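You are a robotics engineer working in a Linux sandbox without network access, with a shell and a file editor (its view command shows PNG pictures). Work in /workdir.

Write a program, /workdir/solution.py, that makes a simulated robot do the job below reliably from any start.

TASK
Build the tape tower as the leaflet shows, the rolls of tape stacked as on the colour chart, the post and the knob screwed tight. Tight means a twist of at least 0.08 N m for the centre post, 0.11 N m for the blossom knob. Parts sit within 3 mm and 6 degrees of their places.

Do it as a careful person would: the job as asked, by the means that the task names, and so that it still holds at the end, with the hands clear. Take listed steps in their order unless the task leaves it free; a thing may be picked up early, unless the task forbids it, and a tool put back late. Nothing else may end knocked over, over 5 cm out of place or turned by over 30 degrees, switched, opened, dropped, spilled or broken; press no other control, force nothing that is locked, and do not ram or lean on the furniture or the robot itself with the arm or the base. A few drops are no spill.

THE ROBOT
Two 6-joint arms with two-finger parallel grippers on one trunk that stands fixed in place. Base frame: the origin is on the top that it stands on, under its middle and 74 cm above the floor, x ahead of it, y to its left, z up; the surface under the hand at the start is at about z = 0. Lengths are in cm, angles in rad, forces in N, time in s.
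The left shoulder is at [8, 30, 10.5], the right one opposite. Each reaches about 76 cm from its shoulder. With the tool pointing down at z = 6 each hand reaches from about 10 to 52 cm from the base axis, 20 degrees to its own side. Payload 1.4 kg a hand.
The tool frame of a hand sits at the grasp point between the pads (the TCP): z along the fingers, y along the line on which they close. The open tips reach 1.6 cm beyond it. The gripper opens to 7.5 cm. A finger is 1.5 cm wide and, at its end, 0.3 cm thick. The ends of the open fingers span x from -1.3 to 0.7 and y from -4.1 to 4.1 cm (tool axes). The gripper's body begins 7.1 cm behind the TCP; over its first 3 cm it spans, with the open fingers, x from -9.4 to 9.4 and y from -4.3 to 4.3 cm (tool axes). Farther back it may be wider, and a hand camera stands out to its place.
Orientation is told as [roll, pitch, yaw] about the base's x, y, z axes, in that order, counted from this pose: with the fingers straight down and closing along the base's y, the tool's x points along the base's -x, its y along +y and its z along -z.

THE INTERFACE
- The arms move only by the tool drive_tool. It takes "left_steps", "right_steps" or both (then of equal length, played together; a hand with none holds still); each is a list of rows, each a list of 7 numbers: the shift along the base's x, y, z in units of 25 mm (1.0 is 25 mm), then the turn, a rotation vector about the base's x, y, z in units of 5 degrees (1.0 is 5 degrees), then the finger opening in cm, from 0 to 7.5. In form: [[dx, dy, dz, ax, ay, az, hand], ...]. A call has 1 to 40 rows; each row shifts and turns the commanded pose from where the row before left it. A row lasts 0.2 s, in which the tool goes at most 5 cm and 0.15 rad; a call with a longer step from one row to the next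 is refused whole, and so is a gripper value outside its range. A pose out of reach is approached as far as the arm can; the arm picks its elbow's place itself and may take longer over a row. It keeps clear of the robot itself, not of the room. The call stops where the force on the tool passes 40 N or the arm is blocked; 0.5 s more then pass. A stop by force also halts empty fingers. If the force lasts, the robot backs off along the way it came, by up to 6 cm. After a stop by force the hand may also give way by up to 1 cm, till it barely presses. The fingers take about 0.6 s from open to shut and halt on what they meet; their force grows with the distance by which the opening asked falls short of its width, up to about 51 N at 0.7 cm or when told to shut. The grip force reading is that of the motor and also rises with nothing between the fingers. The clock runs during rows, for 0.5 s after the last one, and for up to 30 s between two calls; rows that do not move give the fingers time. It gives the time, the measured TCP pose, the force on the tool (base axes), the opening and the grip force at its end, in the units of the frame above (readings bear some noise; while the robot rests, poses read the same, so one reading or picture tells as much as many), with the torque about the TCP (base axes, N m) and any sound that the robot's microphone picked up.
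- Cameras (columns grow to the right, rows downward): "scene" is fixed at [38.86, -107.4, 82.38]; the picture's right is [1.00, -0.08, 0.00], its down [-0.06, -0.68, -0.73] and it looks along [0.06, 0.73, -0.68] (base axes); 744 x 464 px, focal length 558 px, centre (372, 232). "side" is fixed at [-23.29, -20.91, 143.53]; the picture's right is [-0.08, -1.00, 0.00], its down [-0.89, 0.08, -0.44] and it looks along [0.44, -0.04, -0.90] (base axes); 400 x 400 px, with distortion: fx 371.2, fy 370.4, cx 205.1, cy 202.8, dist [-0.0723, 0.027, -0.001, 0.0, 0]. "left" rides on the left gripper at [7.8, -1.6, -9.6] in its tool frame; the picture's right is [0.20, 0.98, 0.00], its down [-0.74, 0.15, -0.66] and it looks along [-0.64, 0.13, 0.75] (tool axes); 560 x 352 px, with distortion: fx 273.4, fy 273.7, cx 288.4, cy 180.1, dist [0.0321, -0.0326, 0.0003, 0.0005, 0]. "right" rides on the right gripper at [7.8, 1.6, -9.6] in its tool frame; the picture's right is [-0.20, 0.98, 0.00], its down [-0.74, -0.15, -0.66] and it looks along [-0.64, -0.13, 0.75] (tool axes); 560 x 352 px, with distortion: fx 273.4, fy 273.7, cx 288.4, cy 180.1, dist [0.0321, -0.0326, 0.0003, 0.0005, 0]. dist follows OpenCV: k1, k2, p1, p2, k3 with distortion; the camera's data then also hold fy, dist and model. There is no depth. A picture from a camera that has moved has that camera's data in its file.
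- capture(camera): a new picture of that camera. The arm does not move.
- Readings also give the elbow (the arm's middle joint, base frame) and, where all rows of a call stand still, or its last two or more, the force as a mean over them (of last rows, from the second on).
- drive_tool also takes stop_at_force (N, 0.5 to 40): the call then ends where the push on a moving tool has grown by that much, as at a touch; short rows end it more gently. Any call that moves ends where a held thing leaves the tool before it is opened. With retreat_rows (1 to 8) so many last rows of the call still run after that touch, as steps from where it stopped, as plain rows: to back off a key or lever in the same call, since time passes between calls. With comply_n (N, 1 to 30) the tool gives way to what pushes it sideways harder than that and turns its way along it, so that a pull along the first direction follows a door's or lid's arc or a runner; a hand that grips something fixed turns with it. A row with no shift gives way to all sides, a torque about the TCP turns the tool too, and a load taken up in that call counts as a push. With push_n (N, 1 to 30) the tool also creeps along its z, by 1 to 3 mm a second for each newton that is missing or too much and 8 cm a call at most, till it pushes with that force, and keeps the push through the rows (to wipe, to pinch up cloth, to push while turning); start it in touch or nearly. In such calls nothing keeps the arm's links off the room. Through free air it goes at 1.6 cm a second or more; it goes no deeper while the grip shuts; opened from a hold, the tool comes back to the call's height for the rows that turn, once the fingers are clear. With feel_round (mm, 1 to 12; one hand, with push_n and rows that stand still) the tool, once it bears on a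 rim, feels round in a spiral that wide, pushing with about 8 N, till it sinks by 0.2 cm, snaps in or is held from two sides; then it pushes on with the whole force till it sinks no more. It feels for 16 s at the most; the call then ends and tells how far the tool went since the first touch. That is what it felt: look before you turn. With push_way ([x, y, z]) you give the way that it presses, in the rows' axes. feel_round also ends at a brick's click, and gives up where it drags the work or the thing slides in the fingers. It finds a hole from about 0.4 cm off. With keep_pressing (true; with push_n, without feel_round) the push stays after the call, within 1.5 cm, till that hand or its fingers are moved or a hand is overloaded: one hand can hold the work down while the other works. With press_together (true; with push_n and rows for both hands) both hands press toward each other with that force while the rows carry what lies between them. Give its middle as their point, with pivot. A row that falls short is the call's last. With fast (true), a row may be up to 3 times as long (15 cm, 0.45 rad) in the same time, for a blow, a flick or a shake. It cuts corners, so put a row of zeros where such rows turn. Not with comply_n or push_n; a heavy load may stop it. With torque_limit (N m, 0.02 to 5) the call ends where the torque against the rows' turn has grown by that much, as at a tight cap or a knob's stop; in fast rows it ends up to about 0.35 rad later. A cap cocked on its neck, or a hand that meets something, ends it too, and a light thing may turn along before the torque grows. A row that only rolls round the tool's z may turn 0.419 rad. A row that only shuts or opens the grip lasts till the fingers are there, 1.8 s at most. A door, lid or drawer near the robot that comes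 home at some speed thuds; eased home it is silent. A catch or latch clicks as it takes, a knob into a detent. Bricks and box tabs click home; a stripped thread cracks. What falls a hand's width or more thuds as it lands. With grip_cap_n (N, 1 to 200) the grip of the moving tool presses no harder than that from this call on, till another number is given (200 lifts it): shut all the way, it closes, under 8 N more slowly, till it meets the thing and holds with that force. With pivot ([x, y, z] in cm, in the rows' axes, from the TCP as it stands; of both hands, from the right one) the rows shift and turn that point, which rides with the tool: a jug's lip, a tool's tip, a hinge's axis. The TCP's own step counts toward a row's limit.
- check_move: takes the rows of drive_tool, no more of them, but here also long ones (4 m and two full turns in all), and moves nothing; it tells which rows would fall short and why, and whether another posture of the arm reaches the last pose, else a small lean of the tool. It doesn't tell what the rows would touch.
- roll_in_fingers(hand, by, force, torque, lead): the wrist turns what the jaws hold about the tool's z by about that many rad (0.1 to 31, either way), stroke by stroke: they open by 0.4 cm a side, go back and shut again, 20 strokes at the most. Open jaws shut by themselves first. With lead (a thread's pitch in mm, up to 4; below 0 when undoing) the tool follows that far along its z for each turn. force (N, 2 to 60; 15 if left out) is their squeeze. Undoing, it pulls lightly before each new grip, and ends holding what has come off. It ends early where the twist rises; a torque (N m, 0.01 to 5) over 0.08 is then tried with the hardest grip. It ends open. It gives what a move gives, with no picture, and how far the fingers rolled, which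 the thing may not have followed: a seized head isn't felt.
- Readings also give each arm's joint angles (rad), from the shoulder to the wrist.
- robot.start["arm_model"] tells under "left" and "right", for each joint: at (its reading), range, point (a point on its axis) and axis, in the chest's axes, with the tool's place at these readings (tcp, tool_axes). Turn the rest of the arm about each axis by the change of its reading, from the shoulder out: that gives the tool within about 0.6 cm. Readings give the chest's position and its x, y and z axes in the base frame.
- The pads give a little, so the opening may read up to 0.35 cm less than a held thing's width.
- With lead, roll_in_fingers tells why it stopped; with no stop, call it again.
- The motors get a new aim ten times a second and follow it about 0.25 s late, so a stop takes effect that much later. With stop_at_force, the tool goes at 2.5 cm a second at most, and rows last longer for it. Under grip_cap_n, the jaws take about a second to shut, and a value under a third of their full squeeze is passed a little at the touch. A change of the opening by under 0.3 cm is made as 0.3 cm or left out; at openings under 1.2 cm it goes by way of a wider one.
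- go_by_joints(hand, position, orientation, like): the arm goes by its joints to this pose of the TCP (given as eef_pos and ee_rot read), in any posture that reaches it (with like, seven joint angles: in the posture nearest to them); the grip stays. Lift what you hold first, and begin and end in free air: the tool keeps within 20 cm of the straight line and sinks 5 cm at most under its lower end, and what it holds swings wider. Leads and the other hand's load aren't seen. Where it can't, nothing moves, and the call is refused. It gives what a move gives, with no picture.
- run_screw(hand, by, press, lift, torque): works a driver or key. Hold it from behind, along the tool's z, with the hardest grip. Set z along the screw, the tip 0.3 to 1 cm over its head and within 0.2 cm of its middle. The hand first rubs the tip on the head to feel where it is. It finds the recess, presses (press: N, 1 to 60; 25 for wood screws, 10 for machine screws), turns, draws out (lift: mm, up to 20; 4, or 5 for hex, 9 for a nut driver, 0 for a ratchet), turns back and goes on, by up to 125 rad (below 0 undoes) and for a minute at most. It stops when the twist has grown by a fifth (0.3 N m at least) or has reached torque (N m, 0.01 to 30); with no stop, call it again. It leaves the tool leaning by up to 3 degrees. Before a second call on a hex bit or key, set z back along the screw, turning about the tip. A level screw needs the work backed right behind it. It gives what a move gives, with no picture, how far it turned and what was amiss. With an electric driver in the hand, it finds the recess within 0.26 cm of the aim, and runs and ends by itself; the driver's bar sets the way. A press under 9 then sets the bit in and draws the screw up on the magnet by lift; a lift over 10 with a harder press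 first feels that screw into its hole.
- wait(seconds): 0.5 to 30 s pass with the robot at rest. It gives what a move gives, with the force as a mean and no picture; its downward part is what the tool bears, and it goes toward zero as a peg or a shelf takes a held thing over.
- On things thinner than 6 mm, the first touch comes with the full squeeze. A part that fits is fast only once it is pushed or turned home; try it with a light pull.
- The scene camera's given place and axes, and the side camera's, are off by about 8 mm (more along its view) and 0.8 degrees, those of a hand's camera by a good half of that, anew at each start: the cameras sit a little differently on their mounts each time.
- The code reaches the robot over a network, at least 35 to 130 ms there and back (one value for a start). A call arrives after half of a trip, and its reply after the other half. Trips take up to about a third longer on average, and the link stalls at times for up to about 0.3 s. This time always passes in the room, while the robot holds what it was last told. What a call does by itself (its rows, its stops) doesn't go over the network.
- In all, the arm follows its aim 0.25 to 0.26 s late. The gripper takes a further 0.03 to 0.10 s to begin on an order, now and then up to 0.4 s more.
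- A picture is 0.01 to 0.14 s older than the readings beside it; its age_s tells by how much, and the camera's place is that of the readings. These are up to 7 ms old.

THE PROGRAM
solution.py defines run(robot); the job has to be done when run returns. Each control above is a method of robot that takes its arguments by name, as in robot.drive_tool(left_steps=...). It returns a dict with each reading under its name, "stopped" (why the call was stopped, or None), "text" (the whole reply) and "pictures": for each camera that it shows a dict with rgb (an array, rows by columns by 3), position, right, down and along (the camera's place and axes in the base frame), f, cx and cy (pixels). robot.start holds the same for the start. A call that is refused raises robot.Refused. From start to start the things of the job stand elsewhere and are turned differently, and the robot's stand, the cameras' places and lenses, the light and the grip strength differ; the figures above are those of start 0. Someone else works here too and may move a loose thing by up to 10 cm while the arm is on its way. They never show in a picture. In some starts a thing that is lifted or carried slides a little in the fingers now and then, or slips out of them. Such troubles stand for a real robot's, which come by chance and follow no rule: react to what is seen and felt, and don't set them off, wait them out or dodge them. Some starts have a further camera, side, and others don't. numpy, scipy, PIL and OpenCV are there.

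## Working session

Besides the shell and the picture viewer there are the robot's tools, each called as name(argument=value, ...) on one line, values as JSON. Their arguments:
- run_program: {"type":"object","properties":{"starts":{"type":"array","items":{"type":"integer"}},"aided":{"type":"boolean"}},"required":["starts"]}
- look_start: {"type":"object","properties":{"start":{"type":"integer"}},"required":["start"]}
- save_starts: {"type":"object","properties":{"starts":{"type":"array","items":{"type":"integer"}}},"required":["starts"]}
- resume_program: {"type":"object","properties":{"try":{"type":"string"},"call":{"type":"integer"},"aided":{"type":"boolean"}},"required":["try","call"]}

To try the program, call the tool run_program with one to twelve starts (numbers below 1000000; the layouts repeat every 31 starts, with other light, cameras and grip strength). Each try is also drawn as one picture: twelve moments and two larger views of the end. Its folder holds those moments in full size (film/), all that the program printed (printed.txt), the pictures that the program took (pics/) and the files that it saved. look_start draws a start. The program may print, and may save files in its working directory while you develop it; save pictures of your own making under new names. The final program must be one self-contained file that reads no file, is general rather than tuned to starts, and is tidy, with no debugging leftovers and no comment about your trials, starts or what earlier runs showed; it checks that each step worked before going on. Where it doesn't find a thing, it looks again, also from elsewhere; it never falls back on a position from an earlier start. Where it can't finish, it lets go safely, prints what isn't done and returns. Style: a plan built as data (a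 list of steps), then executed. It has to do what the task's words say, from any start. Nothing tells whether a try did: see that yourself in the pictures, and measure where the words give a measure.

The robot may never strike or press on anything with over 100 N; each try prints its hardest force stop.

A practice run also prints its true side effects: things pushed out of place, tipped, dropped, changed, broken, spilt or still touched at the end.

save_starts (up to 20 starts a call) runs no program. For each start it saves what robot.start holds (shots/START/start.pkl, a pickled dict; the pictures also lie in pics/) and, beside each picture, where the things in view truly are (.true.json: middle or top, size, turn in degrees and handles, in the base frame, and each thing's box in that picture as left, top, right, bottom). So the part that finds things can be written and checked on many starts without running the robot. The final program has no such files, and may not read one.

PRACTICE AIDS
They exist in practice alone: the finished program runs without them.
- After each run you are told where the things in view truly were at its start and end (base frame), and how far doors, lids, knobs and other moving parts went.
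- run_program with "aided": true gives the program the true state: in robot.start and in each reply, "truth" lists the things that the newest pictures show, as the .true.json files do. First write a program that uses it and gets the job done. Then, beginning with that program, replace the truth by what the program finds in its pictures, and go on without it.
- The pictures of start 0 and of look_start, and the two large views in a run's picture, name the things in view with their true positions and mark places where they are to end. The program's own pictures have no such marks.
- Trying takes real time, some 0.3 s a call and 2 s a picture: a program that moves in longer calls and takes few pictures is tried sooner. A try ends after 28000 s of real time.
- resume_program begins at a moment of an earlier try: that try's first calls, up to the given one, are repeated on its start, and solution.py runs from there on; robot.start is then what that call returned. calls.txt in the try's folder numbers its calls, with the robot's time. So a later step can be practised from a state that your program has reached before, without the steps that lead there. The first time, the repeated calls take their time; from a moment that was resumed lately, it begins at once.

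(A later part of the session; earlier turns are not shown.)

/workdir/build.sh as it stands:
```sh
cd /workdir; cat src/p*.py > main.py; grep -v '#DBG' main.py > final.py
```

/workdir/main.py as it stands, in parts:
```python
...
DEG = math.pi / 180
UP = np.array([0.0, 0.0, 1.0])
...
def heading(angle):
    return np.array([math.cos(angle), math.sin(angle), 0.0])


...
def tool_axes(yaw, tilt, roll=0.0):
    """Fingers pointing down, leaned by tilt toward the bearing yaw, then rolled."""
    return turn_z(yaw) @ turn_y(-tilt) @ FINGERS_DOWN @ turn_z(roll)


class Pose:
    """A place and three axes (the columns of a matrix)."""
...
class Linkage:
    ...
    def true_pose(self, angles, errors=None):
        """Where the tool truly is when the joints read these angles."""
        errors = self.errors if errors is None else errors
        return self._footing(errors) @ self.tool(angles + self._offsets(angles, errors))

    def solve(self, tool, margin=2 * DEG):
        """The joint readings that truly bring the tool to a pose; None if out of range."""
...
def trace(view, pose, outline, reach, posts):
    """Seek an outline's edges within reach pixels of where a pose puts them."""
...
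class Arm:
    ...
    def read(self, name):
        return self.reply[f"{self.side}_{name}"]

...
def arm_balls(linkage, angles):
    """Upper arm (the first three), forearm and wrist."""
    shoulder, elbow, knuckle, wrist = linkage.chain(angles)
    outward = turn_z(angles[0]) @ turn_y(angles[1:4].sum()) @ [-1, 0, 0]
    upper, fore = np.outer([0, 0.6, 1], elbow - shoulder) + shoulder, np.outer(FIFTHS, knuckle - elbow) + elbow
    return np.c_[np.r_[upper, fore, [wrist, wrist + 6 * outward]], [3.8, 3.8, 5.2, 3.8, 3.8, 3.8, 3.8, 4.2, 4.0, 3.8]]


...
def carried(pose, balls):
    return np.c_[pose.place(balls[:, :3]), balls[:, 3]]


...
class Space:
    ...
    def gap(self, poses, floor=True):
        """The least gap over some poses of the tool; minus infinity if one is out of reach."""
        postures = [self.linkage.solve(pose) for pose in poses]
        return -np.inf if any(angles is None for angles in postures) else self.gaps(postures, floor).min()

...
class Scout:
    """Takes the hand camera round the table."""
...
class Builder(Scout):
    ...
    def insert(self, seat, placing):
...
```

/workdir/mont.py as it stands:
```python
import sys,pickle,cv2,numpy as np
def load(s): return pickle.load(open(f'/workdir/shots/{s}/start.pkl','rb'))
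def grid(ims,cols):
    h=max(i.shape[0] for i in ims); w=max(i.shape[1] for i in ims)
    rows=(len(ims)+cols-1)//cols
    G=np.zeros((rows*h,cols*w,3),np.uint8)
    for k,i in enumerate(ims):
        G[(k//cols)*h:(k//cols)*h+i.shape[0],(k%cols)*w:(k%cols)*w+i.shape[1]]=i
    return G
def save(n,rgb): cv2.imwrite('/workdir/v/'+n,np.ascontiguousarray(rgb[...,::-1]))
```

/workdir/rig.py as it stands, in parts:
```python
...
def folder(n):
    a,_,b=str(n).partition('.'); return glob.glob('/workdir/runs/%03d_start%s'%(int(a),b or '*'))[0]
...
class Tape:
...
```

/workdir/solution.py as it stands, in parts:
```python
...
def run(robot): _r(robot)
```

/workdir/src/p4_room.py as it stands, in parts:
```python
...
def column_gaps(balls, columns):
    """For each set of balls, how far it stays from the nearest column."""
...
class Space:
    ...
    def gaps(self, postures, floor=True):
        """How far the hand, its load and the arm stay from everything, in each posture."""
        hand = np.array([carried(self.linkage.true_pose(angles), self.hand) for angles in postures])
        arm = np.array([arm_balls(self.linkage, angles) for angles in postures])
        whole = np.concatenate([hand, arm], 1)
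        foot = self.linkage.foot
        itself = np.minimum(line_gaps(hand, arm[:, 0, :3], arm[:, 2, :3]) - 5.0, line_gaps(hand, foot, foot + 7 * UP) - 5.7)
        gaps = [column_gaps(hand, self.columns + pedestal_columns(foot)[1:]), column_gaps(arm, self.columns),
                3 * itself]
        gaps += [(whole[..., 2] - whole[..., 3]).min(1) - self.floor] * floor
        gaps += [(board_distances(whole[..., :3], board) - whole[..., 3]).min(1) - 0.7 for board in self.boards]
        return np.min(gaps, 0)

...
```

```bash
cd /workdir && export OMP_NUM_THREADS=1 OPENBLAS_NUM_THREADS=1; cat runs/027_start15/trace.txt | cut -c1-400; cat lay.py; cat > t23.py <<'E'
import sys; sys.path.insert(0,'/workdir')
import main,rig,numpy as np
from main import *
np.set_printoptions(precision=2,suppress=True,linewidth=200)
t=rig.Tape(None,'27.15')
s=Scout(t,'right')
space=s.bench.space(floor=s.ABOVE_ALL)
inward=-np.sign(s.foot[1])*DEG
for swing, reach, height, tilt, spin in s.TOUR:
    pose = Pose(s.foot + reach * heading(swing * inward) + UP * height, tool_axes((swing + spin) * inward, tilt * DEG))
    a=s.arm.linkage.solve(pose)
    L=s.arm.linkage
    hand = np.array([carried(L.true_pose(a), space.hand)]); arm=np.array([arm_balls(L,a)])
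    print(space.gap([pose]), space.gap([pose],floor=False), (hand[...,2]-hand[...,3]).min(), (arm[...,2]-arm[...,3]).min())
E
python3 t23.py
```

```text
1 drive_tool r=n16 d[0.0, 0.0, 2.95] r[-4.2, -7.6, -68.4] w7.5 -> t4.6 [18.82, -62.71, 14.77] F[1.2, -4.4, 1.9] T[0.03, 0.02, 0.07] w7.51/0.1
   # CRASH Traceback (most recent call last):
  File "/workdir/xd.py", line 7, in run
    try: return main.run(r)
                ~~~~~~~~^^^
  File "/workdir/main.py", line 1957, in run
    builder.survey()
    ~~~~~~~~~~~~~~^^
  File "/workdir/main.py", line 1374, in survey
    self.bench.find_boards()
    ~~~~~~~~~~~~~~~~~~~~~~^^
  File "/workdir/main.py", line 1220, in find_boards
    frame = self.tower.pose.turned(-60 * DEG * UP)
            ^^^^^^^^^^^^^^^
AttributeError: 'NoneType' object has no attribute 'pose'

from main import *
import pickle
from mont import load
np.set_printoptions(precision=2,suppress=True,linewidth=200)
class R: pass
def scene(s):
    d=pickle.load(open(f'/workdir/sv/{s}.pkl','rb')); r=R(); r.start=load(s); sc=Scout(r,d['side']); b=sc.bench
    sc.arm.linkage.errors,sc.eye.offset=d['errors'],d['offset']
    b.parts=[Part(k,upright(at,yaw),tone,w) for k,at,yaw,tone,w in d['parts']]
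    b.tower=Tower(upright(*d['tower'])); b.boards=[Board(upright(at,yaw),w,h,l,None) for at,yaw,w,h,l in d['boards']]; b.stands=d['stands']
    return sc
-3.6099999999999985 7.866938445695565 13.450000000000003 6.69
-3.6099999999999985 9.0 15.407962559446572 6.69
-3.6099999999999985 9.0 12.450000000000003 6.69
-3.6099999999999985 9.0 15.40796255944658 6.69
-3.6099999999999985 9.0 18.36046449444556 6.69
-3.6099999999999985 9.0 12.360464494445564 6.69
-3.6099999999999985 9.0 12.360464494445553 6.69
-3.6099999999999985 9.0 15.407962559446572 6.69
-3.6099999999999985 9.0 12.45000000000001 6.69
-3.6099999999999985 9.0 15.40796255944658 6.69
-3.6099999999999985 9.0 13.450000000000003 6.69
```

```bash
cd /workdir && python3 - <<'E'
import re
p='src/p4_room.py'; s=open(p).read()
s=s.replace("""        whole = np.concatenate([hand, arm], 1)
""","""        whole = np.concatenate([hand, arm[:, 1:]], 1)
""").replace("column_gaps(arm, self.columns),\n","column_gaps(arm[:, 1:], self.columns),\n")
open(p,'w').write(s)
E
sh build.sh; export OMP_NUM_THREADS=1 OPENBLAS_NUM_THREADS=1; python3 t23.py | head -3; cat tr.sh; cat solution.py
```

```text
3.150000000000004 7.866938445695565 13.450000000000003 6.69
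5.107962559446573 9.0 15.407962559446572 6.69
2.150000000000004 9.0 12.450000000000003 6.69
# tr.sh run[.start] fromcall [tocall]
F=$(python3 -c "import rig;print(rig.folder('$1'))")
sed -n "/^$2 /,/^${3:-999999} /p" $F/trace.txt | sed 's/capture camera=.*/cap/' | sed -e 's/drive_tool [rl]=//; s/, / /g' | tr '\n' '@' | sed 's/@   # / #/g; s/@/\n/g' | cut -c1-${W:-230}
import sys; sys.path.insert(0,"/workdir")
from xd import run as _r
def run(robot): _r(robot)
```

run_program(starts=[15,19])

```text
start 15: the program ran to its end; ended at 571 s after 520 calls; force stops 0; side effects: tower roll grey is still touched; picture: runs/028_start15/film.png
truly, at the start (base frame, cm): wooden spindle middle [22.0, -7.7, 3.8], turned -6.0 degrees; wooden spindle middle [12.4, 8.7, 3.8], turned -127.0 degrees; wooden spindle middle [30.7, -15.7, 3.8], turned -15.0 degrees; red tape roll middle [17.0, -26.1, 0.8], turned 36.0 degrees; orange tape roll middle [33.1, -61.2, 0.8], turned -37.0 degrees; yellow tape roll middle [14.1, -1.9, 0.8], turned 90.0 degrees; white tape roll middle [32.3, -48.7, 0.8], turned -34.0 degrees; blue tape roll middle [51.3, -29.8, 0.8], turned -94.0 degrees; teal tape roll middle [48.6, -19.4, 0.8], turned -116.0 degrees; green tape roll middle [49.4, -43.0, 0.8], turned 146.0 degrees; grey tape roll middle [39.2, -15.5, 0.8], turned 68.0 degrees; black tape roll middle [17.8, -42.6, 0.8], turned -142.0 degrees; brown tape roll middle [57.7, -52.5, 0.8], turned -97.0 degrees; purple tape roll middle [-2.9, -11.1, 0.8], turned -141.0 degrees; pink tape roll middle [26.6, -55.3, 0.8], turned -13.0 degrees; pink top plate middle [61.2, -36.7, 1.0], turned 127.0 degrees
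truly, at the end (base frame, cm): wooden spindle middle [33.3, -24.4, 5.8], turned -48.0 degrees; wooden spindle middle [31.2, -32.4, 5.8], turned 161.0 degrees; wooden spindle middle [39.3, -30.2, 5.8], turned -46.0 degrees; red tape roll middle [33.4, -24.4, 2.8], turned 119.0 degrees; orange tape roll middle [33.3, -24.4, 4.3], turned 67.0 degrees; yellow tape roll middle [33.3, -24.5, 5.8], turned 58.0 degrees; white tape roll middle [33.4, -24.3, 7.3], turned 42.0 degrees; blue tape roll middle [39.4, -30.2, 2.8], turned -79.0 degrees; teal tape roll middle [39.4, -30.3, 4.3], turned -130.0 degrees; green tape roll middle [39.2, -30.2, 5.8], turned 162.0 degrees; grey tape roll middle [39.1, -30.4, 12.9], turned 44.0 degrees; black tape roll middle [17.8, -42.6, 0.8], turned -142.0 degrees; brown tape roll middle [57.7, -52.5, 0.8], turned -97.0 degrees; purple tape roll middle [-2.9, -11.1, 0.8], turned -141.0 degrees; pink tape roll middle [26.6, -55.3, 0.8], turned -13.0 degrees; pink top plate middle [61.2, -36.7, 1.0], turned 127.0 degrees
Trouble while trying to stack the teal roll at the back right: the tower doesn't show
Trouble while trying to stack the green roll at the back right: the tower doesn't show
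Trouble while trying to stack the grey roll at the back right: the tower doesn't show
Trouble while trying to stack the grey roll at the back right: the tower doesn't show
Trouble while trying to stack the grey roll at the back right: the tower doesn't show
Trouble while trying to stack the grey roll at the back right: the tower doesn't show
Trouble while trying to stack the grey roll at the back right: the tower doesn't show
Trouble while trying to stack the grey roll at the back right: the tower doesn't show
Not done: stack the grey roll at the back right
Not done: stack the black roll at the front
Not done: stack the brown roll at the front
Not done: stack the purple roll at the front
Not done: stack the pink roll at the front
Not done: put the top plate on
Not done: set the blossom knob on the post
Not done: screw the blossom knob tight
Not done: take the hand clear

start 19: the program ran to its end; ended at 476 s after 404 calls; force stops 0; side effects: none; picture: runs/028_start19/film.png
truly, at the start (base frame, cm): wooden spindle middle [44.7, -14.9, 3.8], turned 26.0 degrees; wooden spindle middle [29.0, -7.1, 3.8], turned 75.0 degrees; wooden spindle middle [18.8, 2.5, 3.8], turned -38.0 degrees; red tape roll middle [13.4, -9.6, 0.8], turned 140.0 degrees; orange tape roll middle [28.2, -61.2, 0.8], turned 68.0 degrees; yellow tape roll middle [32.8, -1.6, 0.8], turned 65.0 degrees; white tape roll middle [27.9, -41.5, 0.8], turned -69.0 degrees; blue tape roll middle [40.6, -59.9, 0.8], turned 1.0 degrees; teal tape roll middle [47.1, -23.6, 0.8], turned -65.0 degrees; green tape roll middle [49.5, -47.9, 0.8], turned -179.0 degrees; grey tape roll middle [18.2, -35.0, 0.8], turned -47.0 degrees; black tape roll middle [31.7, -14.3, 0.8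], turned 71.0 degrees; brown tape roll middle [40.8, -48.8, 0.8], turned -134.0 degrees; purple tape roll middle [21.1, -8.4, 0.8], turned 131.0 degrees; pink tape roll middle [57.1, -57.9, 0.8], turned 134.0 degrees; pink top plate middle [57.8, -37.1, 1.0], turned 146.0 degrees
truly, at the end (base frame, cm): wooden spindle middle [31.2, -32.4, 5.8], turned 15.0 degrees; wooden spindle middle [39.3, -30.3, 5.8], turned 28.0 degrees; wooden spindle middle [33.4, -24.3, 5.8], turned -83.0 degrees; red tape roll middle [33.4, -24.3, 2.8], turned 125.0 degrees; orange tape roll middle [33.5, -24.2, 4.3], turned 179.0 degrees; yellow tape roll middle [32.8, -1.6, 0.8], turned 65.0 degrees; white tape roll middle [27.9, -41.5, 0.8], turned -69.0 degrees; blue tape roll middle [40.6, -59.9, 0.8], turned 1.0 degrees; teal tape roll middle [47.1, -23.6, 0.8], turned -65.0 degrees; green tape roll middle [49.5, -47.9, 0.8], turned -179.0 degrees; grey tape roll middle [18.2, -35.0, 0.8], turned -47.0 degrees; black tape roll middle [31.7, -14.3, 0.8], turned 71.0 degrees; brown tape roll middle [40.8, -48.8, 0.8], turned -134.0 degrees; purple tape roll middle [21.1, -8.4, 0.8], turned 131.0 degrees; pink tape roll middle [57.1, -57.9, 0.8], turned 134.0 degrees; pink top plate middle [57.8, -37.1, 1.0], turned 146.0 degrees
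Trouble while trying to stack the orange roll at the back left: out of reach
Trouble while trying to stack the orange roll at the back left: out of reach
Trouble while trying to stack the orange roll at the back left: out of reach
Trouble while trying to stack the orange roll at the back left: out of reach
Trouble while trying to stack the orange roll at the back left: out of reach
Trouble while trying to stack the orange roll at the back left: out of reach
Not done: stack the orange roll at the back left
Not done: stack the yellow roll at the back left
Not done: stack the white roll at the back left
Not done: stack the blue roll at the back right
Not done: stack the teal roll at the back right
Not done: stack the green roll at the back right
Not done: stack the grey roll at the back right
Not done: stack the black roll at the front
Not done: stack the brown roll at the front
Not done: stack the purple roll at the front
Not done: stack the pink roll at the front
Not done: put the top plate on
Not done: set the blossom knob on the post
Not done: screw the blossom knob tight
Not done: take the hand clear
```

```bash
cd /workdir && W=200 sh tr.sh 28.15 28 130
```

```text
28 n3 d[-1.15 -0.05 -5.17] r[1.4 4.7 -0.4] w4.5 -> t67.8 [43.43 -39.63 12.93] F[-5.6 1.6 -3.1] T[-0.04 -0.07 -0.04] w4.49/0.0
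29 cap #hover True [ 0.03 -0.03  0.  ]
30 check_move r=n4 d[1.32 -0.37 -7.49] r[-0.0 -0.0 0.0] w4.5
31 n3 d[0.89 -0.25 -4.99] r[-0.0 -0.0 -0.0] w4.5 -> t69.6 [44.44 -39.88 8.11] F[0.1 0.0 1.1] T[-0.02 0.04 0.0] w4.49/0.0
32 cap #near [ 0.03 -0.06  0.04] 0.59 61 [-0.02  0.    0.  ] 0.65 34
33 n2 d[0.38 -0.15 -2.06] r[-0.0 -0.0 -0.0] w4.5 -> t70.6 [44.92 -40.06 6.11] F[-0.2 0.3 1.4] T[-0.01 0.06 -0.04] w4.49/0.1
34 n1 d[-0.06 -0.07 -0.63] r[0.0 0.0 -0.0] w4.5 -> t71.4 [44.85 -40.11 5.41] F[-3.5 1.8 0.1] T[0.0 0.07 -0.05] w4.49/0.0
35 n3 d[0.0 0.0 0.0] r[0.0 0.0 0.0] w0.0 grip_cap_n=22 -> t73.9 [44.9 -39.97 5.28] F[4.5 -1.9 0.7] T[0.05 0.06 0.03] w1.91/19.1 #hold [-0.04 -0.17 -0.19]
36 n3 d[-0.32 0.35 2.83] r[-0.2 -0.1 0.2] w0.0 -> t75.1 [44.33 -39.8 7.56] F[-2.7 0.4 -2.4] T[0.0 -0.04 0.04] w1.91/18.9
37 n7 d[-9.91 10.84 3.32] r[0.2 0.1 16.0] w0.0 -> t77.1 [34.83 -29.1 11.29] F[3.1 0.1 0.0] T[-0.01 0.03 0.03] w1.91/18.7
38 cap #tower [ 0.16  0.06 -0.2 ] -0.3 z -0.20 0.77 70 #inhand [ 0.02 -0.04  0.  ] [-0.2  0.1  0. ] 0.79 23
39 n2 d[0.14 0.09 -2.3] r[0.2 -0.1 -0.3] w0.0 -> t78.1 [34.75 -28.98 9.29] F[0.1 -0.4 -0.1] T[0.0 0.06 0.02] w1.91/19.4
40 cap #tower [ 0.01 -0.01  0.  ] 0.0 z -0.19 0.76 69 #inhand [-0.02 -0.01  0.  ] [-0.14  0.06  0.  ] 0.69 20
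41 n1 d[-0.07 0.04 -0.3] r[0.3 -0.1 -0.2] w0.0 -> t79.0 [34.63 -28.99 8.8] F[4.3 0.4 0.6] T[-0.05 0.05 -0.06] w1.91/19.9 #low [-0.08 -0.05  1.79] 0.00
42 n1 d[0.06 0.06 -0.3] r[-0.1 -0.3 0.1] w0.0 -> t79.8 [34.68 -28.89 8.52] F[1.4 -0.8 2.2] T[-0.05 0.01 0.03] w1.91/18.9 #low [-0.02  0.06  1.51] 0.00
43 n1 d[0.01 -0.04 -0.3] r[-0.2 -0.2 -0.1] w0.0 -> t80.5 [34.65 -28.87 8.52] F[2.0 -0.8 3.3] T[0.03 0.05 0.06] w1.91/19.1 #low [-0.    0.05  1.52] 0.31
44 n1 d[0.04 -0.06 -0.29] r[0.2 0.3 0.0] w0.0 -> t81.3 [34.65 -28.94 8.5] F[1.2 -0.7 5.4] T[-0.02 0.02 -0.02] w1.91/18.8 #low [-0.01 -0.01  1.49] 0.59
45 n1 d[0.04 0.01 -0.3] r[0.1 0.2 0.1] w0.0 -> t82.0 [34.67 -28.97 8.47] F[-1.8 -0.7 5.7] T[-0.03 0.05 0.0] w1.91/19.3 #low [ 0.01 -0.02  1.46] 0.85
46 n1 d[0.02 0.04 -0.3] r[-0.2 0.3 0.2] w0.0 -> t82.8 [34.68 -28.86 8.48] F[1.0 -1.2 9.4] T[-0.04 0.1 0.05] w1.91/19.1 #low [0.02 0.08 1.47] 1.16
47 n1 d[0.0 0.0 0.76] r[0.0 0.0 0.0] w0.0 -> t83.5 [34.67 -28.88 8.52] F[-2.7 1.0 -1.4] T[0.01 -0.01 -0.04] w1.91/18.7 #REST post 1.51
48 cap #tower [-0.01 -0.03 -0.  ] -0.0 z -0.20 0.81 76 #inhand [ 0.2  -0.02 -0.31] [-0.34  0.13  0.  ] 0.55 16
49 n1 d[-0.07 -0.0 1.03] r[0.1 -0.7 0.0] w0.0 -> t84.3 [34.56 -28.87 8.97] F[-0.3 0.4 -0.7] T[-0.01 -0.03 0.01] w1.91/19.2
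50 n1 d[-0.2 -0.1 0.31] r[0.3 0.1 -0.2] w0.0 -> t85.1 [34.43 -28.99 9.13] F[1.6 1.3 -0.7] T[-0.03 -0.04 0.02] w1.91/18.9
51 cap #tower [-0.01 -0.07  0.05] -0.2 z -0.15 0.86 81 #inhand [0. 0. 0.] [-0.18  0.66 -0.  ] 0.60 18
52 n1 d[-0.03 -0.07 -0.31] r[0.3 -1.1 -0.2] w0.0 -> t86.0 [34.48 -29.02 8.98] F[5.0 -0.7 0.7] T[-0.01 0.03 -0.04] w1.91/18.6 #low [0.1  0.05 1.63] 0.00
53 n1 d[-0.08 -0.04 -0.3] r[-0.1 0.2 -0.1] w0.0 -> t86.7 [34.36 -29.14 8.76] F[-1.4 0.5 -1.2] T[-0.01 -0.01 0.0] w1.91/19.1 #low [-0.05 -0.07  1.41] 0.00
54 n1 d[0.04 0.08 -0.3] r[-0.0 -0.1 -0.0] w0.0 -> t87.4 [34.48 -29.09 8.47] F[2.4 -0.1 -0.4] T[0.0 0.02 0.02] w1.91/18.9 #low [ 0.1  -0.03  1.12] 0.00
55 n1 d[-0.08 0.03 -0.3] r[0.0 0.2 0.1] w0.0 -> t88.2 [34.38 -29.04 8.17] F[2.1 0.2 0.8] T[-0.02 0.06 0.0] w1.91/19.2 #low [-0.01  0.03  0.82] 0.00
56 n1 d[0.02 -0.02 -0.3] r[-0.1 0.1 -0.0] w0.0 -> t88.9 [34.38 -29.01 7.94] F[0.6 0.6 0.5] T[0.05 -0.02 0.01] w1.91/18.9 #low [-0.    0.07  0.59] 0.00
57 n1 d[0.02 -0.05 -0.3] r[-0.2 0.2 -0.0] w0.0 -> t89.7 [34.52 -29.0 7.62] F[-2.8 0.9 -0.5] T[-0.01 -0.06 0.0] w1.91/19.2 #low [0.13 0.03 0.27] 0.00
58 n1 d[-0.12 -0.06 -0.3] r[0.3 0.1 0.2] w0.0 -> t90.4 [34.51 -28.99 7.61] F[1.9 1.5 2.3] T[-0.26 0.15 0.0] w1.91/18.9 #low [0.15 0.08 0.26] 0.29
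59 n1 d[-0.11 -0.07 -0.3] r[-0.1 0.5 0.1] w0.0 -> t91.2 [34.51 -29.0 7.59] F[1.0 0.5 5.8] T[-0.21 0.09 -0.02] w1.91/19.3 #low [0.14 0.06 0.24] 0.57
60 n1 d[-0.11 -0.06 -0.3] r[0.0 0.4 0.0] w0.0 -> t91.9 [34.5 -29.0 7.59] F[0.9 1.7 4.7] T[-0.35 0.08 -0.04] w1.91/19.9 #low [0.15 0.08 0.24] 0.87
61 n1 d[-0.1 -0.06 -0.29] r[-0.2 0.6 -0.0] w0.0 -> t92.7 [34.51 -29.03 7.58] F[1.0 2.1 7.8] T[-0.28 -0.05 -0.04] w1.91/19.4 #low [0.15 0.04 0.23] 1.16
62 n1 d[0.0 0.0 0.76] r[0.0 0.0 0.0] w0.0 -> t93.4 [34.5 -29.03 7.61] F[-2.6 1.9 -0.5] T[-0.31 -0.07 -0.01] w1.91/19.5 #REST post 0.26
63 n11 d[0.96 0.54 -0.17] r[-1.2 1.4 -88.3] w0.0 -> t96.1 [34.77 -28.8 7.55] F[-2.0 0.1 2.2] T[-0.13 0.19 0.07] w1.91/20.0
64 n3 d[0.0 0.0 0.0] r[0.0 0.0 0.0] w3.0 -> t97.5 [34.73 -28.84 7.27] F[0.4 -0.4 1.0] T[-0.03 0.03 0.02] w3.02/0.1
65 n3 d[-0.17 -0.09 4.18] r[-0.5 0.3 0.3] w3.0 -> t98.6 [34.59 -28.87 11.02] F[-2.5 0.7 -2.4] T[0.0 -0.03 0.04] w3.02/0.0
66 cap #tower [-0.05 -0.03 -0.07] 0.3 z -0.22 0.67 100 #CONFIRM post [0.01 0.   0.24] 0.4 0.49 25 #DONE set the centre post on the base
67 n3 d[0.06 -0.29 -3.94] r[7.1 0.6 -0.1] w3.5 -> t100.0 [34.82 -29.15 7.21] F[4.2 0.1 0.5] T[-0.02 0.03 -0.06] w3.51/0.0
68 n24 d[-0.35 -0.08 -0.22] r[2.8 -7.2 191.8] w3.5 -> t105.4 [34.5 -29.17 6.97] F[-2.1 -1.5 -0.7] T[0.02 0.07 0.03] w3.51/0.0
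69 cap #tower [0.07 0.14 0.03] 0.0 z -0.19 0.55 79
70 n1 d[-0.0 0.08 0.11] r[-0.1 0.2 -0.1] w3.5 -> t106.2 [34.42 -29.16 6.99] F[0.1 0.1 -1.8] T[0.01 -0.02 0.03] w3.51/0.1
71 n1 d[0.08 0.07 0.09] r[-0.2 -0.1 -0.1] w3.5 -> t107.0 [34.49 -29.17 7.13] F[-0.8 -1.4 -0.3] T[0.0 -0.01 0.02] w3.51/0.1
72 n3 d[0.0 0.0 0.0] r[0.0 0.0 0.0] w0.0 grip_cap_n=28 -> t108.8 [34.48 -29.19 7.13] F[-0.1 0.0 -0.3] T[-0.02 -0.1 0.04] w1.91/24.5
73 n3 d[-0.0 0.04 -0.14] r[-0.1 0.9 -23.7] w0.0 -> t109.9 [34.44 -29.15 7.13] F[-2.7 -1.1 -0.2] T[0.06 -0.08 0.07] w1.91/24.9
74 n3 d[0.04 0.05 0.04] r[-0.4 0.9 -23.9] w0.0 -> t111.0 [34.44 -29.01 7.15] F[-5.5 -0.6 0.9] T[0.08 -0.19 0.07] w1.91/25.0
75 n3 d[0.05 0.04 0.04] r[-0.4 0.9 -23.9] w0.0 -> t112.2 [34.46 -29.05 7.19] F[-2.2 1.3 -0.8] T[-0.07 -0.06 0.02] w1.91/25.0
76 n3 d[0.06 0.02 0.04] r[-0.4 0.9 -24.0] w0.0 -> t113.3 [34.5 -28.94 7.21] F[-1.7 0.1 -0.1] T[0.13 0.0 0.06] w1.91/24.9
77 n3 d[0.07 0.01 0.04] r[-0.3 0.9 -24.0] w0.0 -> t114.7 [34.58 -28.86 7.25] F[4.5 0.4 1.0] T[-0.04 0.2 0.1] w1.91/24.7
78 n3 d[0.06 -0.01 0.03] r[-0.3 0.9 -24.0] w0.0 -> t115.8 [34.65 -28.91 7.27] F[4.6 -0.4 1.1] T[-0.03 0.17 0.07] w1.91/24.2
79 n3 d[0.04 -0.03 0.01] r[-0.3 0.9 -24.0] w0.0 -> t117.0 [34.76 -28.94 7.25] F[0.3 0.2 0.2] T[0.01 -0.16 0.08] w1.91/24.3
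80 n3 d[0.02 -0.04 -0.01] r[-0.3 1.0 -24.0] w0.0 -> t118.1 [34.83 -28.89 7.25] F[5.4 -0.5 1.6] T[0.03 0.29 0.09] w1.91/25.0
81 n2 d[-0.0 -0.03 -0.02] r[-0.2 0.7 -16.0] w0.0 -> t119.0 [34.86 -28.96 7.24] F[3.3 -0.1 0.9] T[-0.15 0.11 0.04] w1.91/24.5 #twists 0 [0.07 0.07 0.02 0.06 0.1  0.07 0.08 0.09 0.04]
82 n3 d[0.0 0.0 0.0] r[0.0 0.0 0.0] w3.5 -> t120.4 [34.86 -28.95 7.23] F[0.5 -1.7 0.5] T[0.0 0.02 0.04] w3.51/0.1
83 n1 d[0.0 0.0 0.0] r[0.0 -0.0 0.3] w3.5 -> t121.3 [34.85 -29.0 7.23] F[-0.4 0.6 -0.8] T[0.01 -0.01 -0.02] w3.51/0.0
84 n26 d[-0.35 -0.05 -0.2] r[3.0 -7.8 207.8] w3.5 -> t127.0 [34.65 -29.1 6.98] F[2.0 0.2 0.9] T[-0.02 -0.01 -0.02] w3.51/0.0
85 cap #tower [-0.04  0.02  0.04] 0.1 z -0.15 0.59 86
86 n1 d[-0.19 0.03 0.14] r[0.1 0.3 0.2] w3.5 -> t127.8 [34.37 -29.06 7.06] F[1.5 -0.4 0.0] T[-0.02 -0.02 0.02] w3.51/0.2
87 n3 d[0.0 0.0 0.0] r[0.0 0.0 0.0] w0.0 grip_cap_n=28 -> t129.8 [34.42 -29.07 7.07] F[0.8 -0.3 -0.3] T[0.01 0.09 0.0] w1.91/23.8
88 n3 d[0.16 0.04 -0.07] r[-0.5 0.6 -24.1] w0.0 -> t130.9 [34.44 -29.04 7.09] F[-3.9 -0.9 0.7] T[0.1 -0.01 0.04] w1.91/24.7
89 n3 d[0.04 0.05 0.04] r[-0.4 0.9 -23.9] w0.0 -> t132.1 [34.48 -29.06 7.12] F[-0.9 0.3 0.2] T[0.06 0.19 0.07] w1.91/24.7
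90 n3 d[0.05 0.04 0.04] r[-0.4 0.9 -23.9] w0.0 -> t133.2 [34.55 -28.98 7.15] F[-2.1 -0.8 0.5] T[0.14 0.05 0.07] w1.91/24.5
91 n3 d[0.06 0.02 0.04] r[-0.4 0.9 -24.0] w0.0 -> t134.4 [34.63 -28.99 7.2] F[-0.8 -0.3 1.0] T[-0.04 0.03 0.1] w1.91/24.2
92 n3 d[0.07 0.01 0.04] r[-0.3 0.9 -24.0] w0.0 -> t135.5 [34.68 -28.93 7.2] F[-1.7 0.1 0.3] T[0.12 -0.09 0.04] w1.91/24.4
93 n3 d[0.06 -0.01 0.03] r[-0.3 0.9 -24.0] w0.0 -> t136.8 [34.78 -28.94 7.23] F[2.6 -0.4 1.1] T[-0.06 0.01 0.04] w1.88/24.1
94 n3 d[0.04 -0.03 0.01] r[-0.3 0.9 -24.0] w0.0 -> t137.9 [34.82 -28.99 7.23] F[1.1 0.3 0.2] T[-0.12 0.01 0.06] w1.91/24.3
95 n3 d[0.02 -0.04 -0.01] r[-0.3 1.0 -24.0] w0.0 -> t139.1 [34.82 -29.04 7.22] F[0.6 1.3 -1.3] T[-0.13 -0.04 0.03] w1.91/24.5
96 n2 d[-0.0 -0.03 -0.02] r[-0.2 0.7 -16.0] w0.0 -> t140.0 [34.82 -29.08 7.2] F[1.2 -0.8 -0.2] T[-0.18 -0.08 0.09] w1.91/25.1 #twists 1 [0.04 0.07 0.07 0.1  0.04 0.04 0.06 0.03 0.09]
97 n3 d[0.0 0.0 0.0] r[0.0 0.0 0.0] w3.5 -> t141.3 [34.8 -29.08 7.23] F[1.2 0.5 -0.5] T[-0.05 0.0 0.03] w3.51/0.0
98 n1 d[0.0 0.0 0.0] r[0.0 -0.0 0.0] w3.5 -> t142.2 [34.8 -29.08 7.23] F[0.6 0.1 0.1] T[0.0 0.0 0.02] w3.51/0.0
99 n26 d[-0.35 -0.05 -0.2] r[3.0 -7.8 207.8] w3.5 -> t148.0 [34.57 -29.15 6.95] F[1.5 0.5 0.4] T[-0.01 0.02 -0.01] w3.51/0.0
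100 cap #tower [-0.   -0.01 -0.01] -0.1 z -0.16 0.61 88
101 n1 d[-0.11 0.07 0.17] r[0.1 0.0 0.2] w3.5 -> t148.8 [34.43 -29.09 7.15] F[0.7 0.1 -0.3] T[0.01 0.01 -0.05] w3.51/0.1
102 n3 d[0.0 0.0 0.0] r[0.0 0.0 0.0] w0.0 grip_cap_n=28 -> t151.0 [34.44 -29.08 7.16] F[0.8 -1.7 -0.5] T[0.03 0.08 0.01] w1.91/24.7
103 n3 d[0.12 -0.03 -0.15] r[-0.6 0.9 -24.1] w0.0 -> t152.1 [34.44 -29.07 7.16] F[-4.5 -0.9 -0.2] T[0.06 -0.13 0.04] w1.91/24.5
104 n3 d[0.03 0.05 0.04] r[-0.4 0.9 -23.9] w0.0 -> t153.3 [34.46 -29.07 7.18] F[-4.6 0.0 -0.3] T[-0.09 -0.02 0.11] w1.91/24.1
105 n3 d[0.05 0.04 0.04] r[-0.4 0.9 -23.9] w0.0 -> t154.5 [34.52 -29.06 7.21] F[0.9 0.2 -0.1] T[-0.1 -0.08 0.07] w1.91/24.6
106 n3 d[0.06 0.02 0.04] r[-0.4 0.9 -24.0] w0.0 -> t155.6 [34.6 -28.98 7.26] F[2.3 1.6 1.2] T[-0.12 -0.12 0.07] w1.91/24.2
107 n3 d[0.07 0.01 0.04] r[-0.3 0.9 -24.0] w0.0 -> t156.8 [34.64 -28.95 7.25] F[-1.7 -0.3 -0.4] T[0.09 -0.06 0.07] w1.91/24.8
108 n3 d[0.06 -0.01 0.03] r[-0.3 0.9 -24.0] w0.0 -> t157.9 [34.71 -28.87 7.27] F[-3.8 0.2 -0.2] T[-0.03 -0.09 0.06] w1.91/24.5
109 n3 d[0.04 -0.03 0.01] r[-0.3 0.9 -24.0] w0.0 -> t159.2 [34.79 -28.88 7.27] F[-2.4 -0.3 -0.7] T[0.01 -0.06 0.04] w1.91/24.8
110 n3 d[0.02 -0.04 -0.01] r[-0.3 1.0 -24.0] w0.0 -> t160.3 [34.82 -29.02 7.26] F[0.9 -0.2 1.2] T[0.04 0.1 0.04] w1.91/24.6
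111 n2 d[-0.0 -0.03 -0.02] r[-0.2 0.7 -16.0] w0.0 -> t161.2 [34.84 -29.06 7.24] F[3.5 -0.4 1.7] T[-0.14 0.16 0.07] w1.91/24.1 #twists 2 [0.04 0.11 0.07 0.07 0.07 0.06 0.04 0.04 0.07]
112 n3 d[0.0 0.0 0.0] r[0.0 0.0 0.0] w3.5 -> t162.6 [34.84 -29.03 7.23] F[0.5 0.5 0.4] T[0.02 0.0 0.04] w3.51/0.1
113 n1 d[-0.0 -0.0 -0.0] r[-0.0 0.0 -0.0] w3.5 -> t163.5 [34.84 -29.03 7.23] F[0.2 -0.6 1.1] T[0.02 0.0 0.02] w3.51/0.2
114 n26 d[-0.35 -0.05 -0.2] r[3.0 -7.8 207.8] w3.5 -> t169.2 [34.56 -29.05 7.05] F[-2.3 0.2 -1.0] T[0.07 -0.03 -0.05] w3.51/0.0
115 cap #tower [0.   0.   0.05] -0.0 z -0.10 0.54 78
116 n1 d[-0.1 -0.03 0.12] r[0.1 -0.2 0.1] w3.5 -> t170.0 [34.51 -29.09 7.23] F[2.3 0.6 -0.5] T[0.01 -0.03 -0.01] w3.51/0.1
117 n3 d[0.0 0.0 0.0] r[0.0 0.0 0.0] w0.0 grip_cap_n=28 -> t172.0 [34.42 -29.12 7.22] F[0.6 0.0 -0.5] T[-0.05 0.07 0.01] w1.91/25.1
118 n3 d[0.11 0.08 -0.04] r[-0.5 1.1 -24.0] w0.0 -> t173.1 [34.46 -29.12 7.23] F[0.9 -0.3 1.1] T[0.0 0.05 0.06] w1.91/25.0
119 n3 d[0.03 0.05 0.04] r[-0.4 0.9 -23.9] w0.0 -> t174.3 [34.51 -29.09 7.22] F[4.4 0.5 1.8] T[0.03 0.17 0.05] w1.91/25.4
120 n3 d[0.05 0.04 0.04] r[-0.4 0.9 -23.9] w0.0 -> t175.4 [34.55 -28.98 7.27] F[3.6 -0.4 1.1] T[0.13 0.03 0.08] w1.91/24.9
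121 n3 d[0.06 0.02 0.04] r[-0.4 0.9 -24.0] w0.0 -> t176.5 [34.61 -28.99 7.3] F[-0.5 0.7 0.0] T[-0.04 -0.03 0.07] w1.91/24.9
122 n3 d[0.07 0.01 0.04] r[-0.3 0.9 -24.0] w0.0 -> t177.7 [34.69 -28.98 7.32] F[-2.5 1.5 -0.1] T[-0.08 -0.03 0.08] w1.91/24.9
123 n3 d[0.06 -0.01 0.03] r[-0.3 0.9 -24.0] w0.0 -> t178.8 [34.74 -28.96 7.35] F[1.6 1.1 0.7] T[0.06 -0.13 0.04] w1.91/25.4
124 n3 d[0.04 -0.03 0.01] r[-0.3 0.9 -24.0] w0.0 -> t180.0 [34.79 -28.99 7.37] F[0.5 -0.1 -0.3] T[-0.03 -0.07 0.06] w1.91/25.2
125 n3 d[0.02 -0.04 -0.01] r[-0.3 1.0 -24.0] w0.0 -> t181.1 [34.8 -29.0 7.34] F[-2.9 -0.1 0.6] T[0.05 -0.03 0.08] w1.91/25.2
126 n2 d[-0.0 -0.03 -0.02] r[-0.2 0.7 -16.0] w0.0 -> t182.1 [34.82 -29.1 7.32] F[-0.3 1.7 -0.3] T[-0.12 -0.05 0.09] w1.91/24.8 #twists 3 [0.06 0.05 0.08 0.07 0.08 0.04 0.06 0.08 0.09]
127 n3 d[0.0 0.0 0.0] r[0.0 0.0 0.0] w3.5 -> t183.4 [34.84 -29.07 7.32] F[0.2 -0.7 -0.3] T[-0.01 -0.01 0.0] w3.51/0.0
128 n1 d[0.0 0.0 0.0] r[0.0 -0.0 0.0] w3.5 -> t184.3 [34.84 -29.07 7.32] F[0.5 -0.3 0.1] T[0.01 0.04 -0.02] w3.51/0.1
129 n26 d[-0.35 -0.05 -0.2] r[3.0 -7.8 207.8] w3.5 -> t190.0 [34.64 -29.07 7.09] F[2.2 0.2 0.5] T[0.0 0.01 -0.06] w3.51/0.1
130 cap
```

View /workdir/runs/028_start15/film.png

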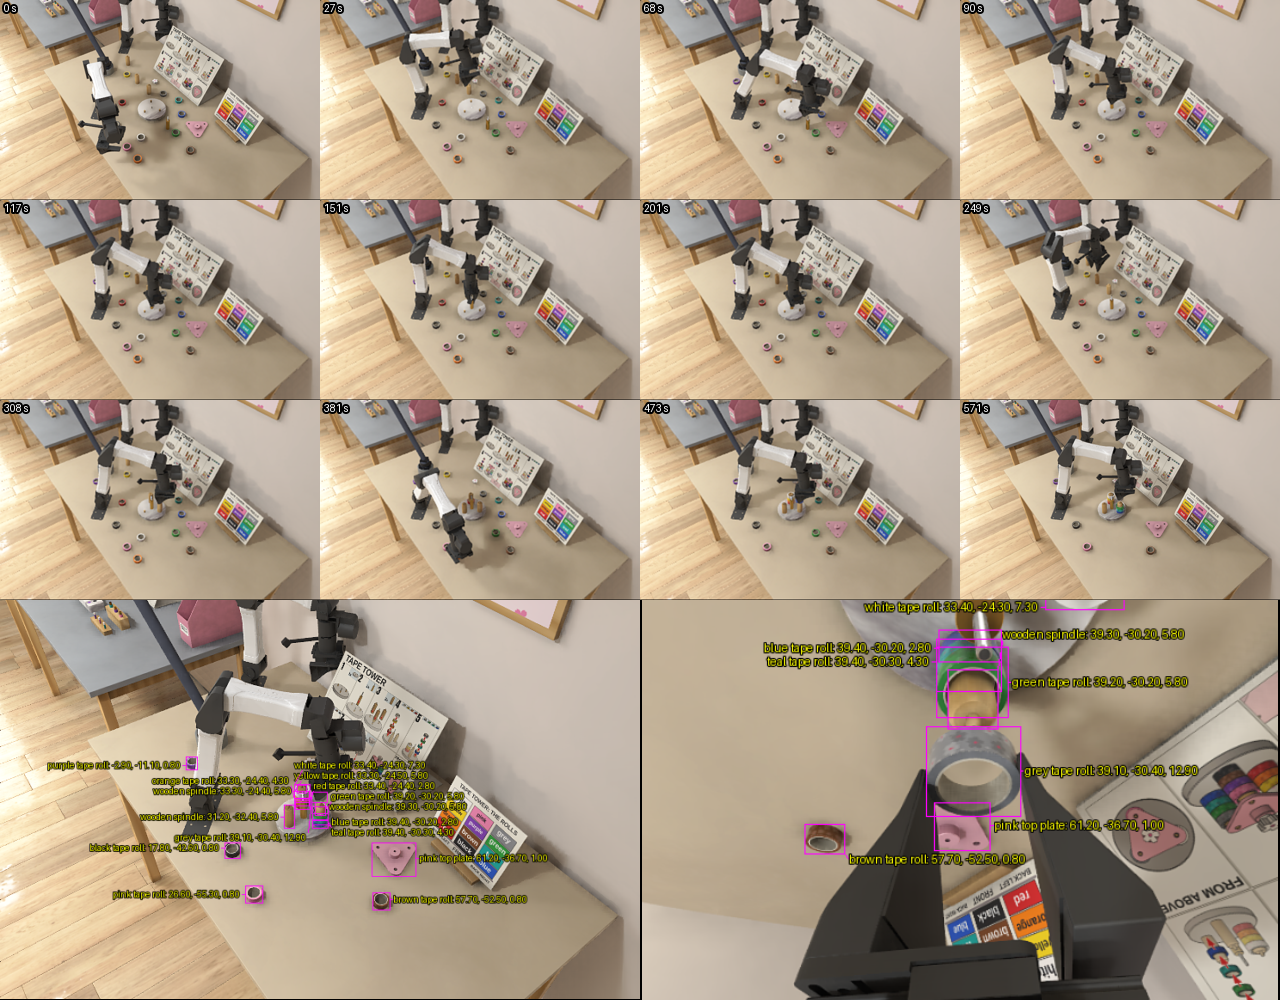

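```bash
cd /workdir && cat > nt.sh <<'E'
# nt.sh run[.start] [from [to]] : notes only, with call numbers; PAT filters
F=$(python3 -c "import rig;print(rig.folder('$1'))")
awk -v a=${2:-0} -v b=${3:-999999} '/^[0-9]+ /{n=$1; if(match($0,/-> t[0-9.]+/)) t=substr($0,RSTART+4,RLENGTH-4); if(n>=a&&n<=b&&($0~/STOP|REFUSED/||$0~/ \| /)) print substr($0,1,260); next} {if(n>=a&&n<=b){sub(/^   # /,""); print n, "t"int(t), $0}}' $F/trace.txt | grep -Ev "${NOT:- low }" | grep -E "${PAT:-.}" | sed 's/  */ /g; s/\[ /[/g; s/ \]/]/g' | cut -c1-${W:-200}
E
sh nt.sh 28.15 130 | head -150
```

```text
130 t190 tower [-0.01 -0.05 -0.05] -0.1 z -0.15 0.67 96
141 t203 twists 4 [0.06 0.02 0.06 0.09 0.06 0.07 0.05 0.03 0.07]
145 t211 tower [0.04 -0.02 0.01] -0.1 z -0.14 0.63 91
156 t224 twists 5 [0.09 0.05 0.08 0. 0.06 0.02 0.05 0.05 0.08]
160 t232 tower [-0. 0.05 -0.02] 0.3 z -0.16 0.62 89
168 t241 twists 6 [0.05 0.05 0.08 0.07 0.04 0.06 0.15 0.23 0.21]
171 t243 tower [-0.08 -0.16 -0.02] -0.2 z -0.19 0.70 105
171 t243 DONE screw the centre post tight
171 t243 fetch spindle [22.42 -8.35 -0.] r 27 [52.82 10.]
173 t248 hover True [-0.01 0.03 0.]
176 t250 near [0.01 0.07 -0.04] 0.69 70 [0.01 -0. 0.] 0.71 36
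179 t254 hold [-0.05 -0. -0.22]
182 t259 tower [0.01 0.07 0.] 0.0 z -0.19 0.64 82
182 t259 inhand [0.04 -0. -0.01] [0.53 -1.98 -0.] 0.76 25
184 t260 tower [0.02 0. 0.02] 0.2 z -0.17 0.66 76
184 t260 inhand [0.01 -0. -0.] [-0.27 -0.31 -0.] 0.79 26
196 t269 REST spindle 0.17
199 t271 tower [-0.02 -0.03 0.02] -0.1 z -0.15 0.67 109
199 t271 CONFIRM spindle [0. -0. 0.03] 0.2 0.78 40
199 t271 DONE set a spindle on the back left peg
199 t271 fetch spindle [30.94 -16.37 -0.] r 28 [28.66 10.]
201 t274 hover True [0. 0.01 -0.]
204 t275 near [0.05 -0.03 -0.03] 0.44 45 [0.01 -0.01 -0.] 0.67 34
207 t280 hold [-0.08 0.03 -0.16]
210 t285 tower [0.03 0.08 -0.07] 0.1 z -0.22 0.59 37
210 t285 inhand [0.08 0.02 -0.] [0.33 -0.31 -0.] 0.73 24
212 t286 tower [-0.04 -0.01 0.05] -2.2 z -0.17 0.59 37
212 t286 inhand [-0.01 0.01 -0.] [0.42 -0.73 -0.] 0.45 15
220 t292 REST spindle 1.54
221 t292 tower [0.08 -0.01 -0.08] 1.2 z -0.25 0.60 44
221 t292 inhand [0.13 -0.09 -0.24] [-0.6 0.94 -0.] 0.36 12
224 t294 tower [-0. -0.07 0.02] -0.1 z -0.23 0.50 35
224 t294 inhand [0. -0. 0.] [0.12 0.27 0.] 0.38 13
238 t304 REST spindle -0.07
241 t307 tower [-0.1 0.09 0.06] 1.1 z -0.17 0.73 62
241 t307 CONFIRM spindle [-0. 0. -0.] 0.2 0.68 23
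241 t307 DONE set a spindle on the back right peg
241 t307 fetch spindle [13.1 7.98 0.] r 39 [79.41 15.]
243 t312 hover True [-0.11 0.18 -0.]
246 t314 near [-0.08 0.11 -0.03] 0.64 66 [-0. 0.04 0.] 0.75 38
249 t318 hold [-0.04 -0.04 -0.15]
252 t325 tower [0.12 0.02 -0.06] -0.0 z -0.24 0.74 105
252 t325 inhand [-0.01 -0.02 0.] [0.47 0.23 0.] 0.74 26
254 t326 tower [0.02 0.01 -0.02] 0.0 z -0.25 0.76 92
254 t326 inhand [-0.01 0. -0.] [0.11 -0.11 -0.] 0.71 25
267 t336 REST spindle 0.41
270 t338 tower [-0.03 -0.11 0.06] -0.4 z -0.20 0.66 127
270 t338 CONFIRM spindle [-0. -0. 0.01] 0.1 0.67 34
270 t338 DONE set a spindle on the front peg
270 t338 fetch red [17.35 -26.63 0.] r 12 [-28.46 5.]
272 t341 hover True [-0.07 0. 0.]
275 t343 near [-0.05 0.01 0.04] 0.81 121 [0.01 0.01 -0.] 0.77 58
278 t348 hold [-0.03 0.1 0.78]
281 t352 tower [-0.07 0.08 -0.03] 0.4 z -0.22 0.72 118
281 t352 inhand [0.06 -0.05 -0.] [-0.15 -0.37 0.] 0.66 37
283 t353 tower [0.01 -0. 0.] -0.3 z -0.22 0.66 103
283 t353 inhand [-0. 0.04 0.] [0.94 -0.33 0.] 0.73 41
299 t365 REST red 0.49
302 t368 tower [-0.03 -0.15 0.05] -0.0 z -0.17 0.63 100
302 t368 CONFIRM red [0.01 -0.01 -0.04] 0.2 0.52 22
302 t368 DONE stack the red roll at the back left
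302 t368 fetch orange [32.99 -61.79 -0.] r 42 [-49.66 10.]
304 t374 hover True [-0.02 -0.1 0.]
307 t375 near [-0.04 -0.04 0.07] 0.73 111 [0.01 0.02 -0.] 0.70 53
310 t380 hold [-0.09 0.06 0.68]
313 t386 tower [-0.01 0.17 -0.01] 0.4 z -0.18 0.65 95
313 t386 inhand [0.05 0.01 -0.] [0.88 -0.52 -0.] 0.74 42
315 t387 tower [0.03 -0.01 -0.02] -0.0 z -0.20 0.61 87
315 t387 inhand [0.01 0. -0.] [0.16 0.04 -0.] 0.63 36
329 t397 REST orange 0.06
332 t400 tower [-0.01 -0.06 0.03] -0.2 z -0.17 0.59 85
332 t400 CONFIRM orange [-0. 0. -0.07] 0.1 0.60 26
332 t400 DONE stack the orange roll at the back left
332 t400 fetch yellow [14.69 -2.55 0.] r 29 [72.44 5.]
334 t404 hover True [-0.03 0.07 0.]
337 t405 near [-0.05 0.08 0.01] 0.67 101 [-0.02 -0.01 0.] 0.56 42
340 t410 hold [-0.02 0.06 0.79]
343 t414 tower [-0.02 0.01 -0.02] -0.2 z -0.19 0.57 81
343 t414 inhand [0.21 0.08 -0.22] [1.26 -1.04 0.] 0.49 28
345 t415 tower [0.02 -0.02 0.03] 0.3 z -0.16 0.60 84
345 t415 inhand [0.01 -0.01 0.] [0.1 0.15 -0.] 0.58 33
359 t426 REST yellow -0.04
362 t428 tower [-0.03 0.03 -0.03] -0.3 z -0.20 0.59 90
362 t428 CONFIRM yellow [0. -0. -0.3] 0.1 0.57 17
362 t428 DONE stack the yellow roll at the back left
362 t428 fetch white [32.26 -49.22 0.] r 33 [-36.19 5.]
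364 t433 hover True [-0.01 -0.05 0.]
367 t434 near [0.03 -0.08 0.07] 0.50 76 [0.01 0.01 0.] 0.46 35
370 t439 hold [0.07 0.03 0.76]
373 t445 tower [0.02 0.06 -0.02] 0.2 z -0.22 0.62 80
373 t445 inhand [0.02 -0.06 -0.] [0.45 -1.12 -0.] 0.46 26
375 t446 tower [0.07 0. 0.02] -0.4 z -0.20 0.58 76
375 t446 inhand [0.03 0.02 0.06] [0.92 -1.78 -0.] 0.53 30
388 t456 REST white 0.20
391 t458 tower [-0.08 -0.1 0.02] 0.1 z -0.18 0.64 93
391 t458 CONFIRM white [0. -0.01 0.26] 0.2 0.70 37
391 t458 DONE stack the white roll at the back left
391 t458 fetch blue [51.33 -30.66 -0.] r 45 [-15.84 10.]
393 t462 hover True [0.02 0.01 0.]
396 t463 near [0.07 -0.02 -0.08] 0.70 106 [-0.03 -0. -0.] 0.67 51
399 t468 hold [-0.04 0.07 0.66]
402 t471 tower [-0.01 0.09 0.06] 0.4 z -0.12 0.69 49
402 t471 inhand [-0.01 -0.03 -0.] [0.12 0.62 0.] 0.30 17
404 t472 tower [0.01 0. 0.02] -0.0 z -0.10 0.56 41
404 t472 inhand [-0.15 -0.01 0.53] [-1.32 -6.33 0.] 0.43 23
424 t488 REST blue 0.66
427 t491 tower [0.02 -0.09 -0.04] 0.4 z -0.14 0.47 33
427 t491 CONFIRM blue [-0. -0.01 0.11] 0.2 0.75 27
427 t491 DONE stack the blue roll at the back right
427 t491 fetch teal [48.57 -20.22 -0.] r 44 [12.94 10.]
429 t493 hover True [0.12 0.03 -0.]
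432 t495 near [0.11 0.04 -0.08] 0.70 105 [-0.01 0.04 0.] 0.69 51
435 t499 hold [-0.06 0.07 0.86]
438 t502 tower [-0.03 0.08 0.02] 0.2 z -0.12 0.56 36
438 t502 inhand [-0.07 -0.02 -0.] [0.04 1.16 0.] 0.26 15
440 t503 tower [-0.05 0.02 0.05] -0.4 z -0.07 0.65 44
440 t503 inhand [-0.16 0. 0.5] [-0.98 -6.34 -0.01] 0.44 24
463 t521 REST teal 0.58
466 t524 TROUBLE the tower doesn't show
467 t526 DONE stack the teal roll at the back right
467 t526 fetch green [49.33 -43.73 -0.] r 45 [-17.58 10.]
469 t528 hover True [0.01 -0.03 0.]
472 t529 near [0.06 -0.05 -0.04] 0.72 110 [0.01 0.04 -0.] 0.66 50
475 t534 hold [-0.11 0.05 0.6]
478 t537 TROUBLE the tower doesn't show
480 t538 tower [0.04 0.04 -0.04] 0.4 z -0.11 0.57 32
480 t538 inhand [0. 0.11 0.47] [-6.09 8.23 -0.01] 0.29 16
482 t539 tower [-0.05 -0. 0.02] -0.7 z -0.08 0.52 32
482 t539 inhand [-0.03 -0.03 -0.] [0.26 0.71 0.] 0.36 20
496 t550 REST green 0.05
499 t553 tower [0.06 -0.15 0.] 0.1 z -0.08 0.53 31
499 t553 CONFIRM green [0. 0.01 0.02] 0.2 0.59 23
499 t553 DONE stack the green roll at the back right
499 t553 fetch grey [39.24 -16.23 -0.] r 36 [22.49 10.]
501 t555 hover True [0.06 0.02 0.]
504 t556 near [0.12 0.07 -0.07] 0.70 106 [-0.03 0.02 0.] 0.74 56
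507 t561 hold [-0.04 0.02 0.78]
510 t565 TROUBLE the tower doesn't show
512 t566 TROUBLE the tower doesn't show
514 t567 TROUBLE the tower doesn't show
516 t568 TROUBLE the tower doesn't show
518 t569 TROUBLE the tower doesn't show
520 t571 TROUBLE the tower doesn't show
```

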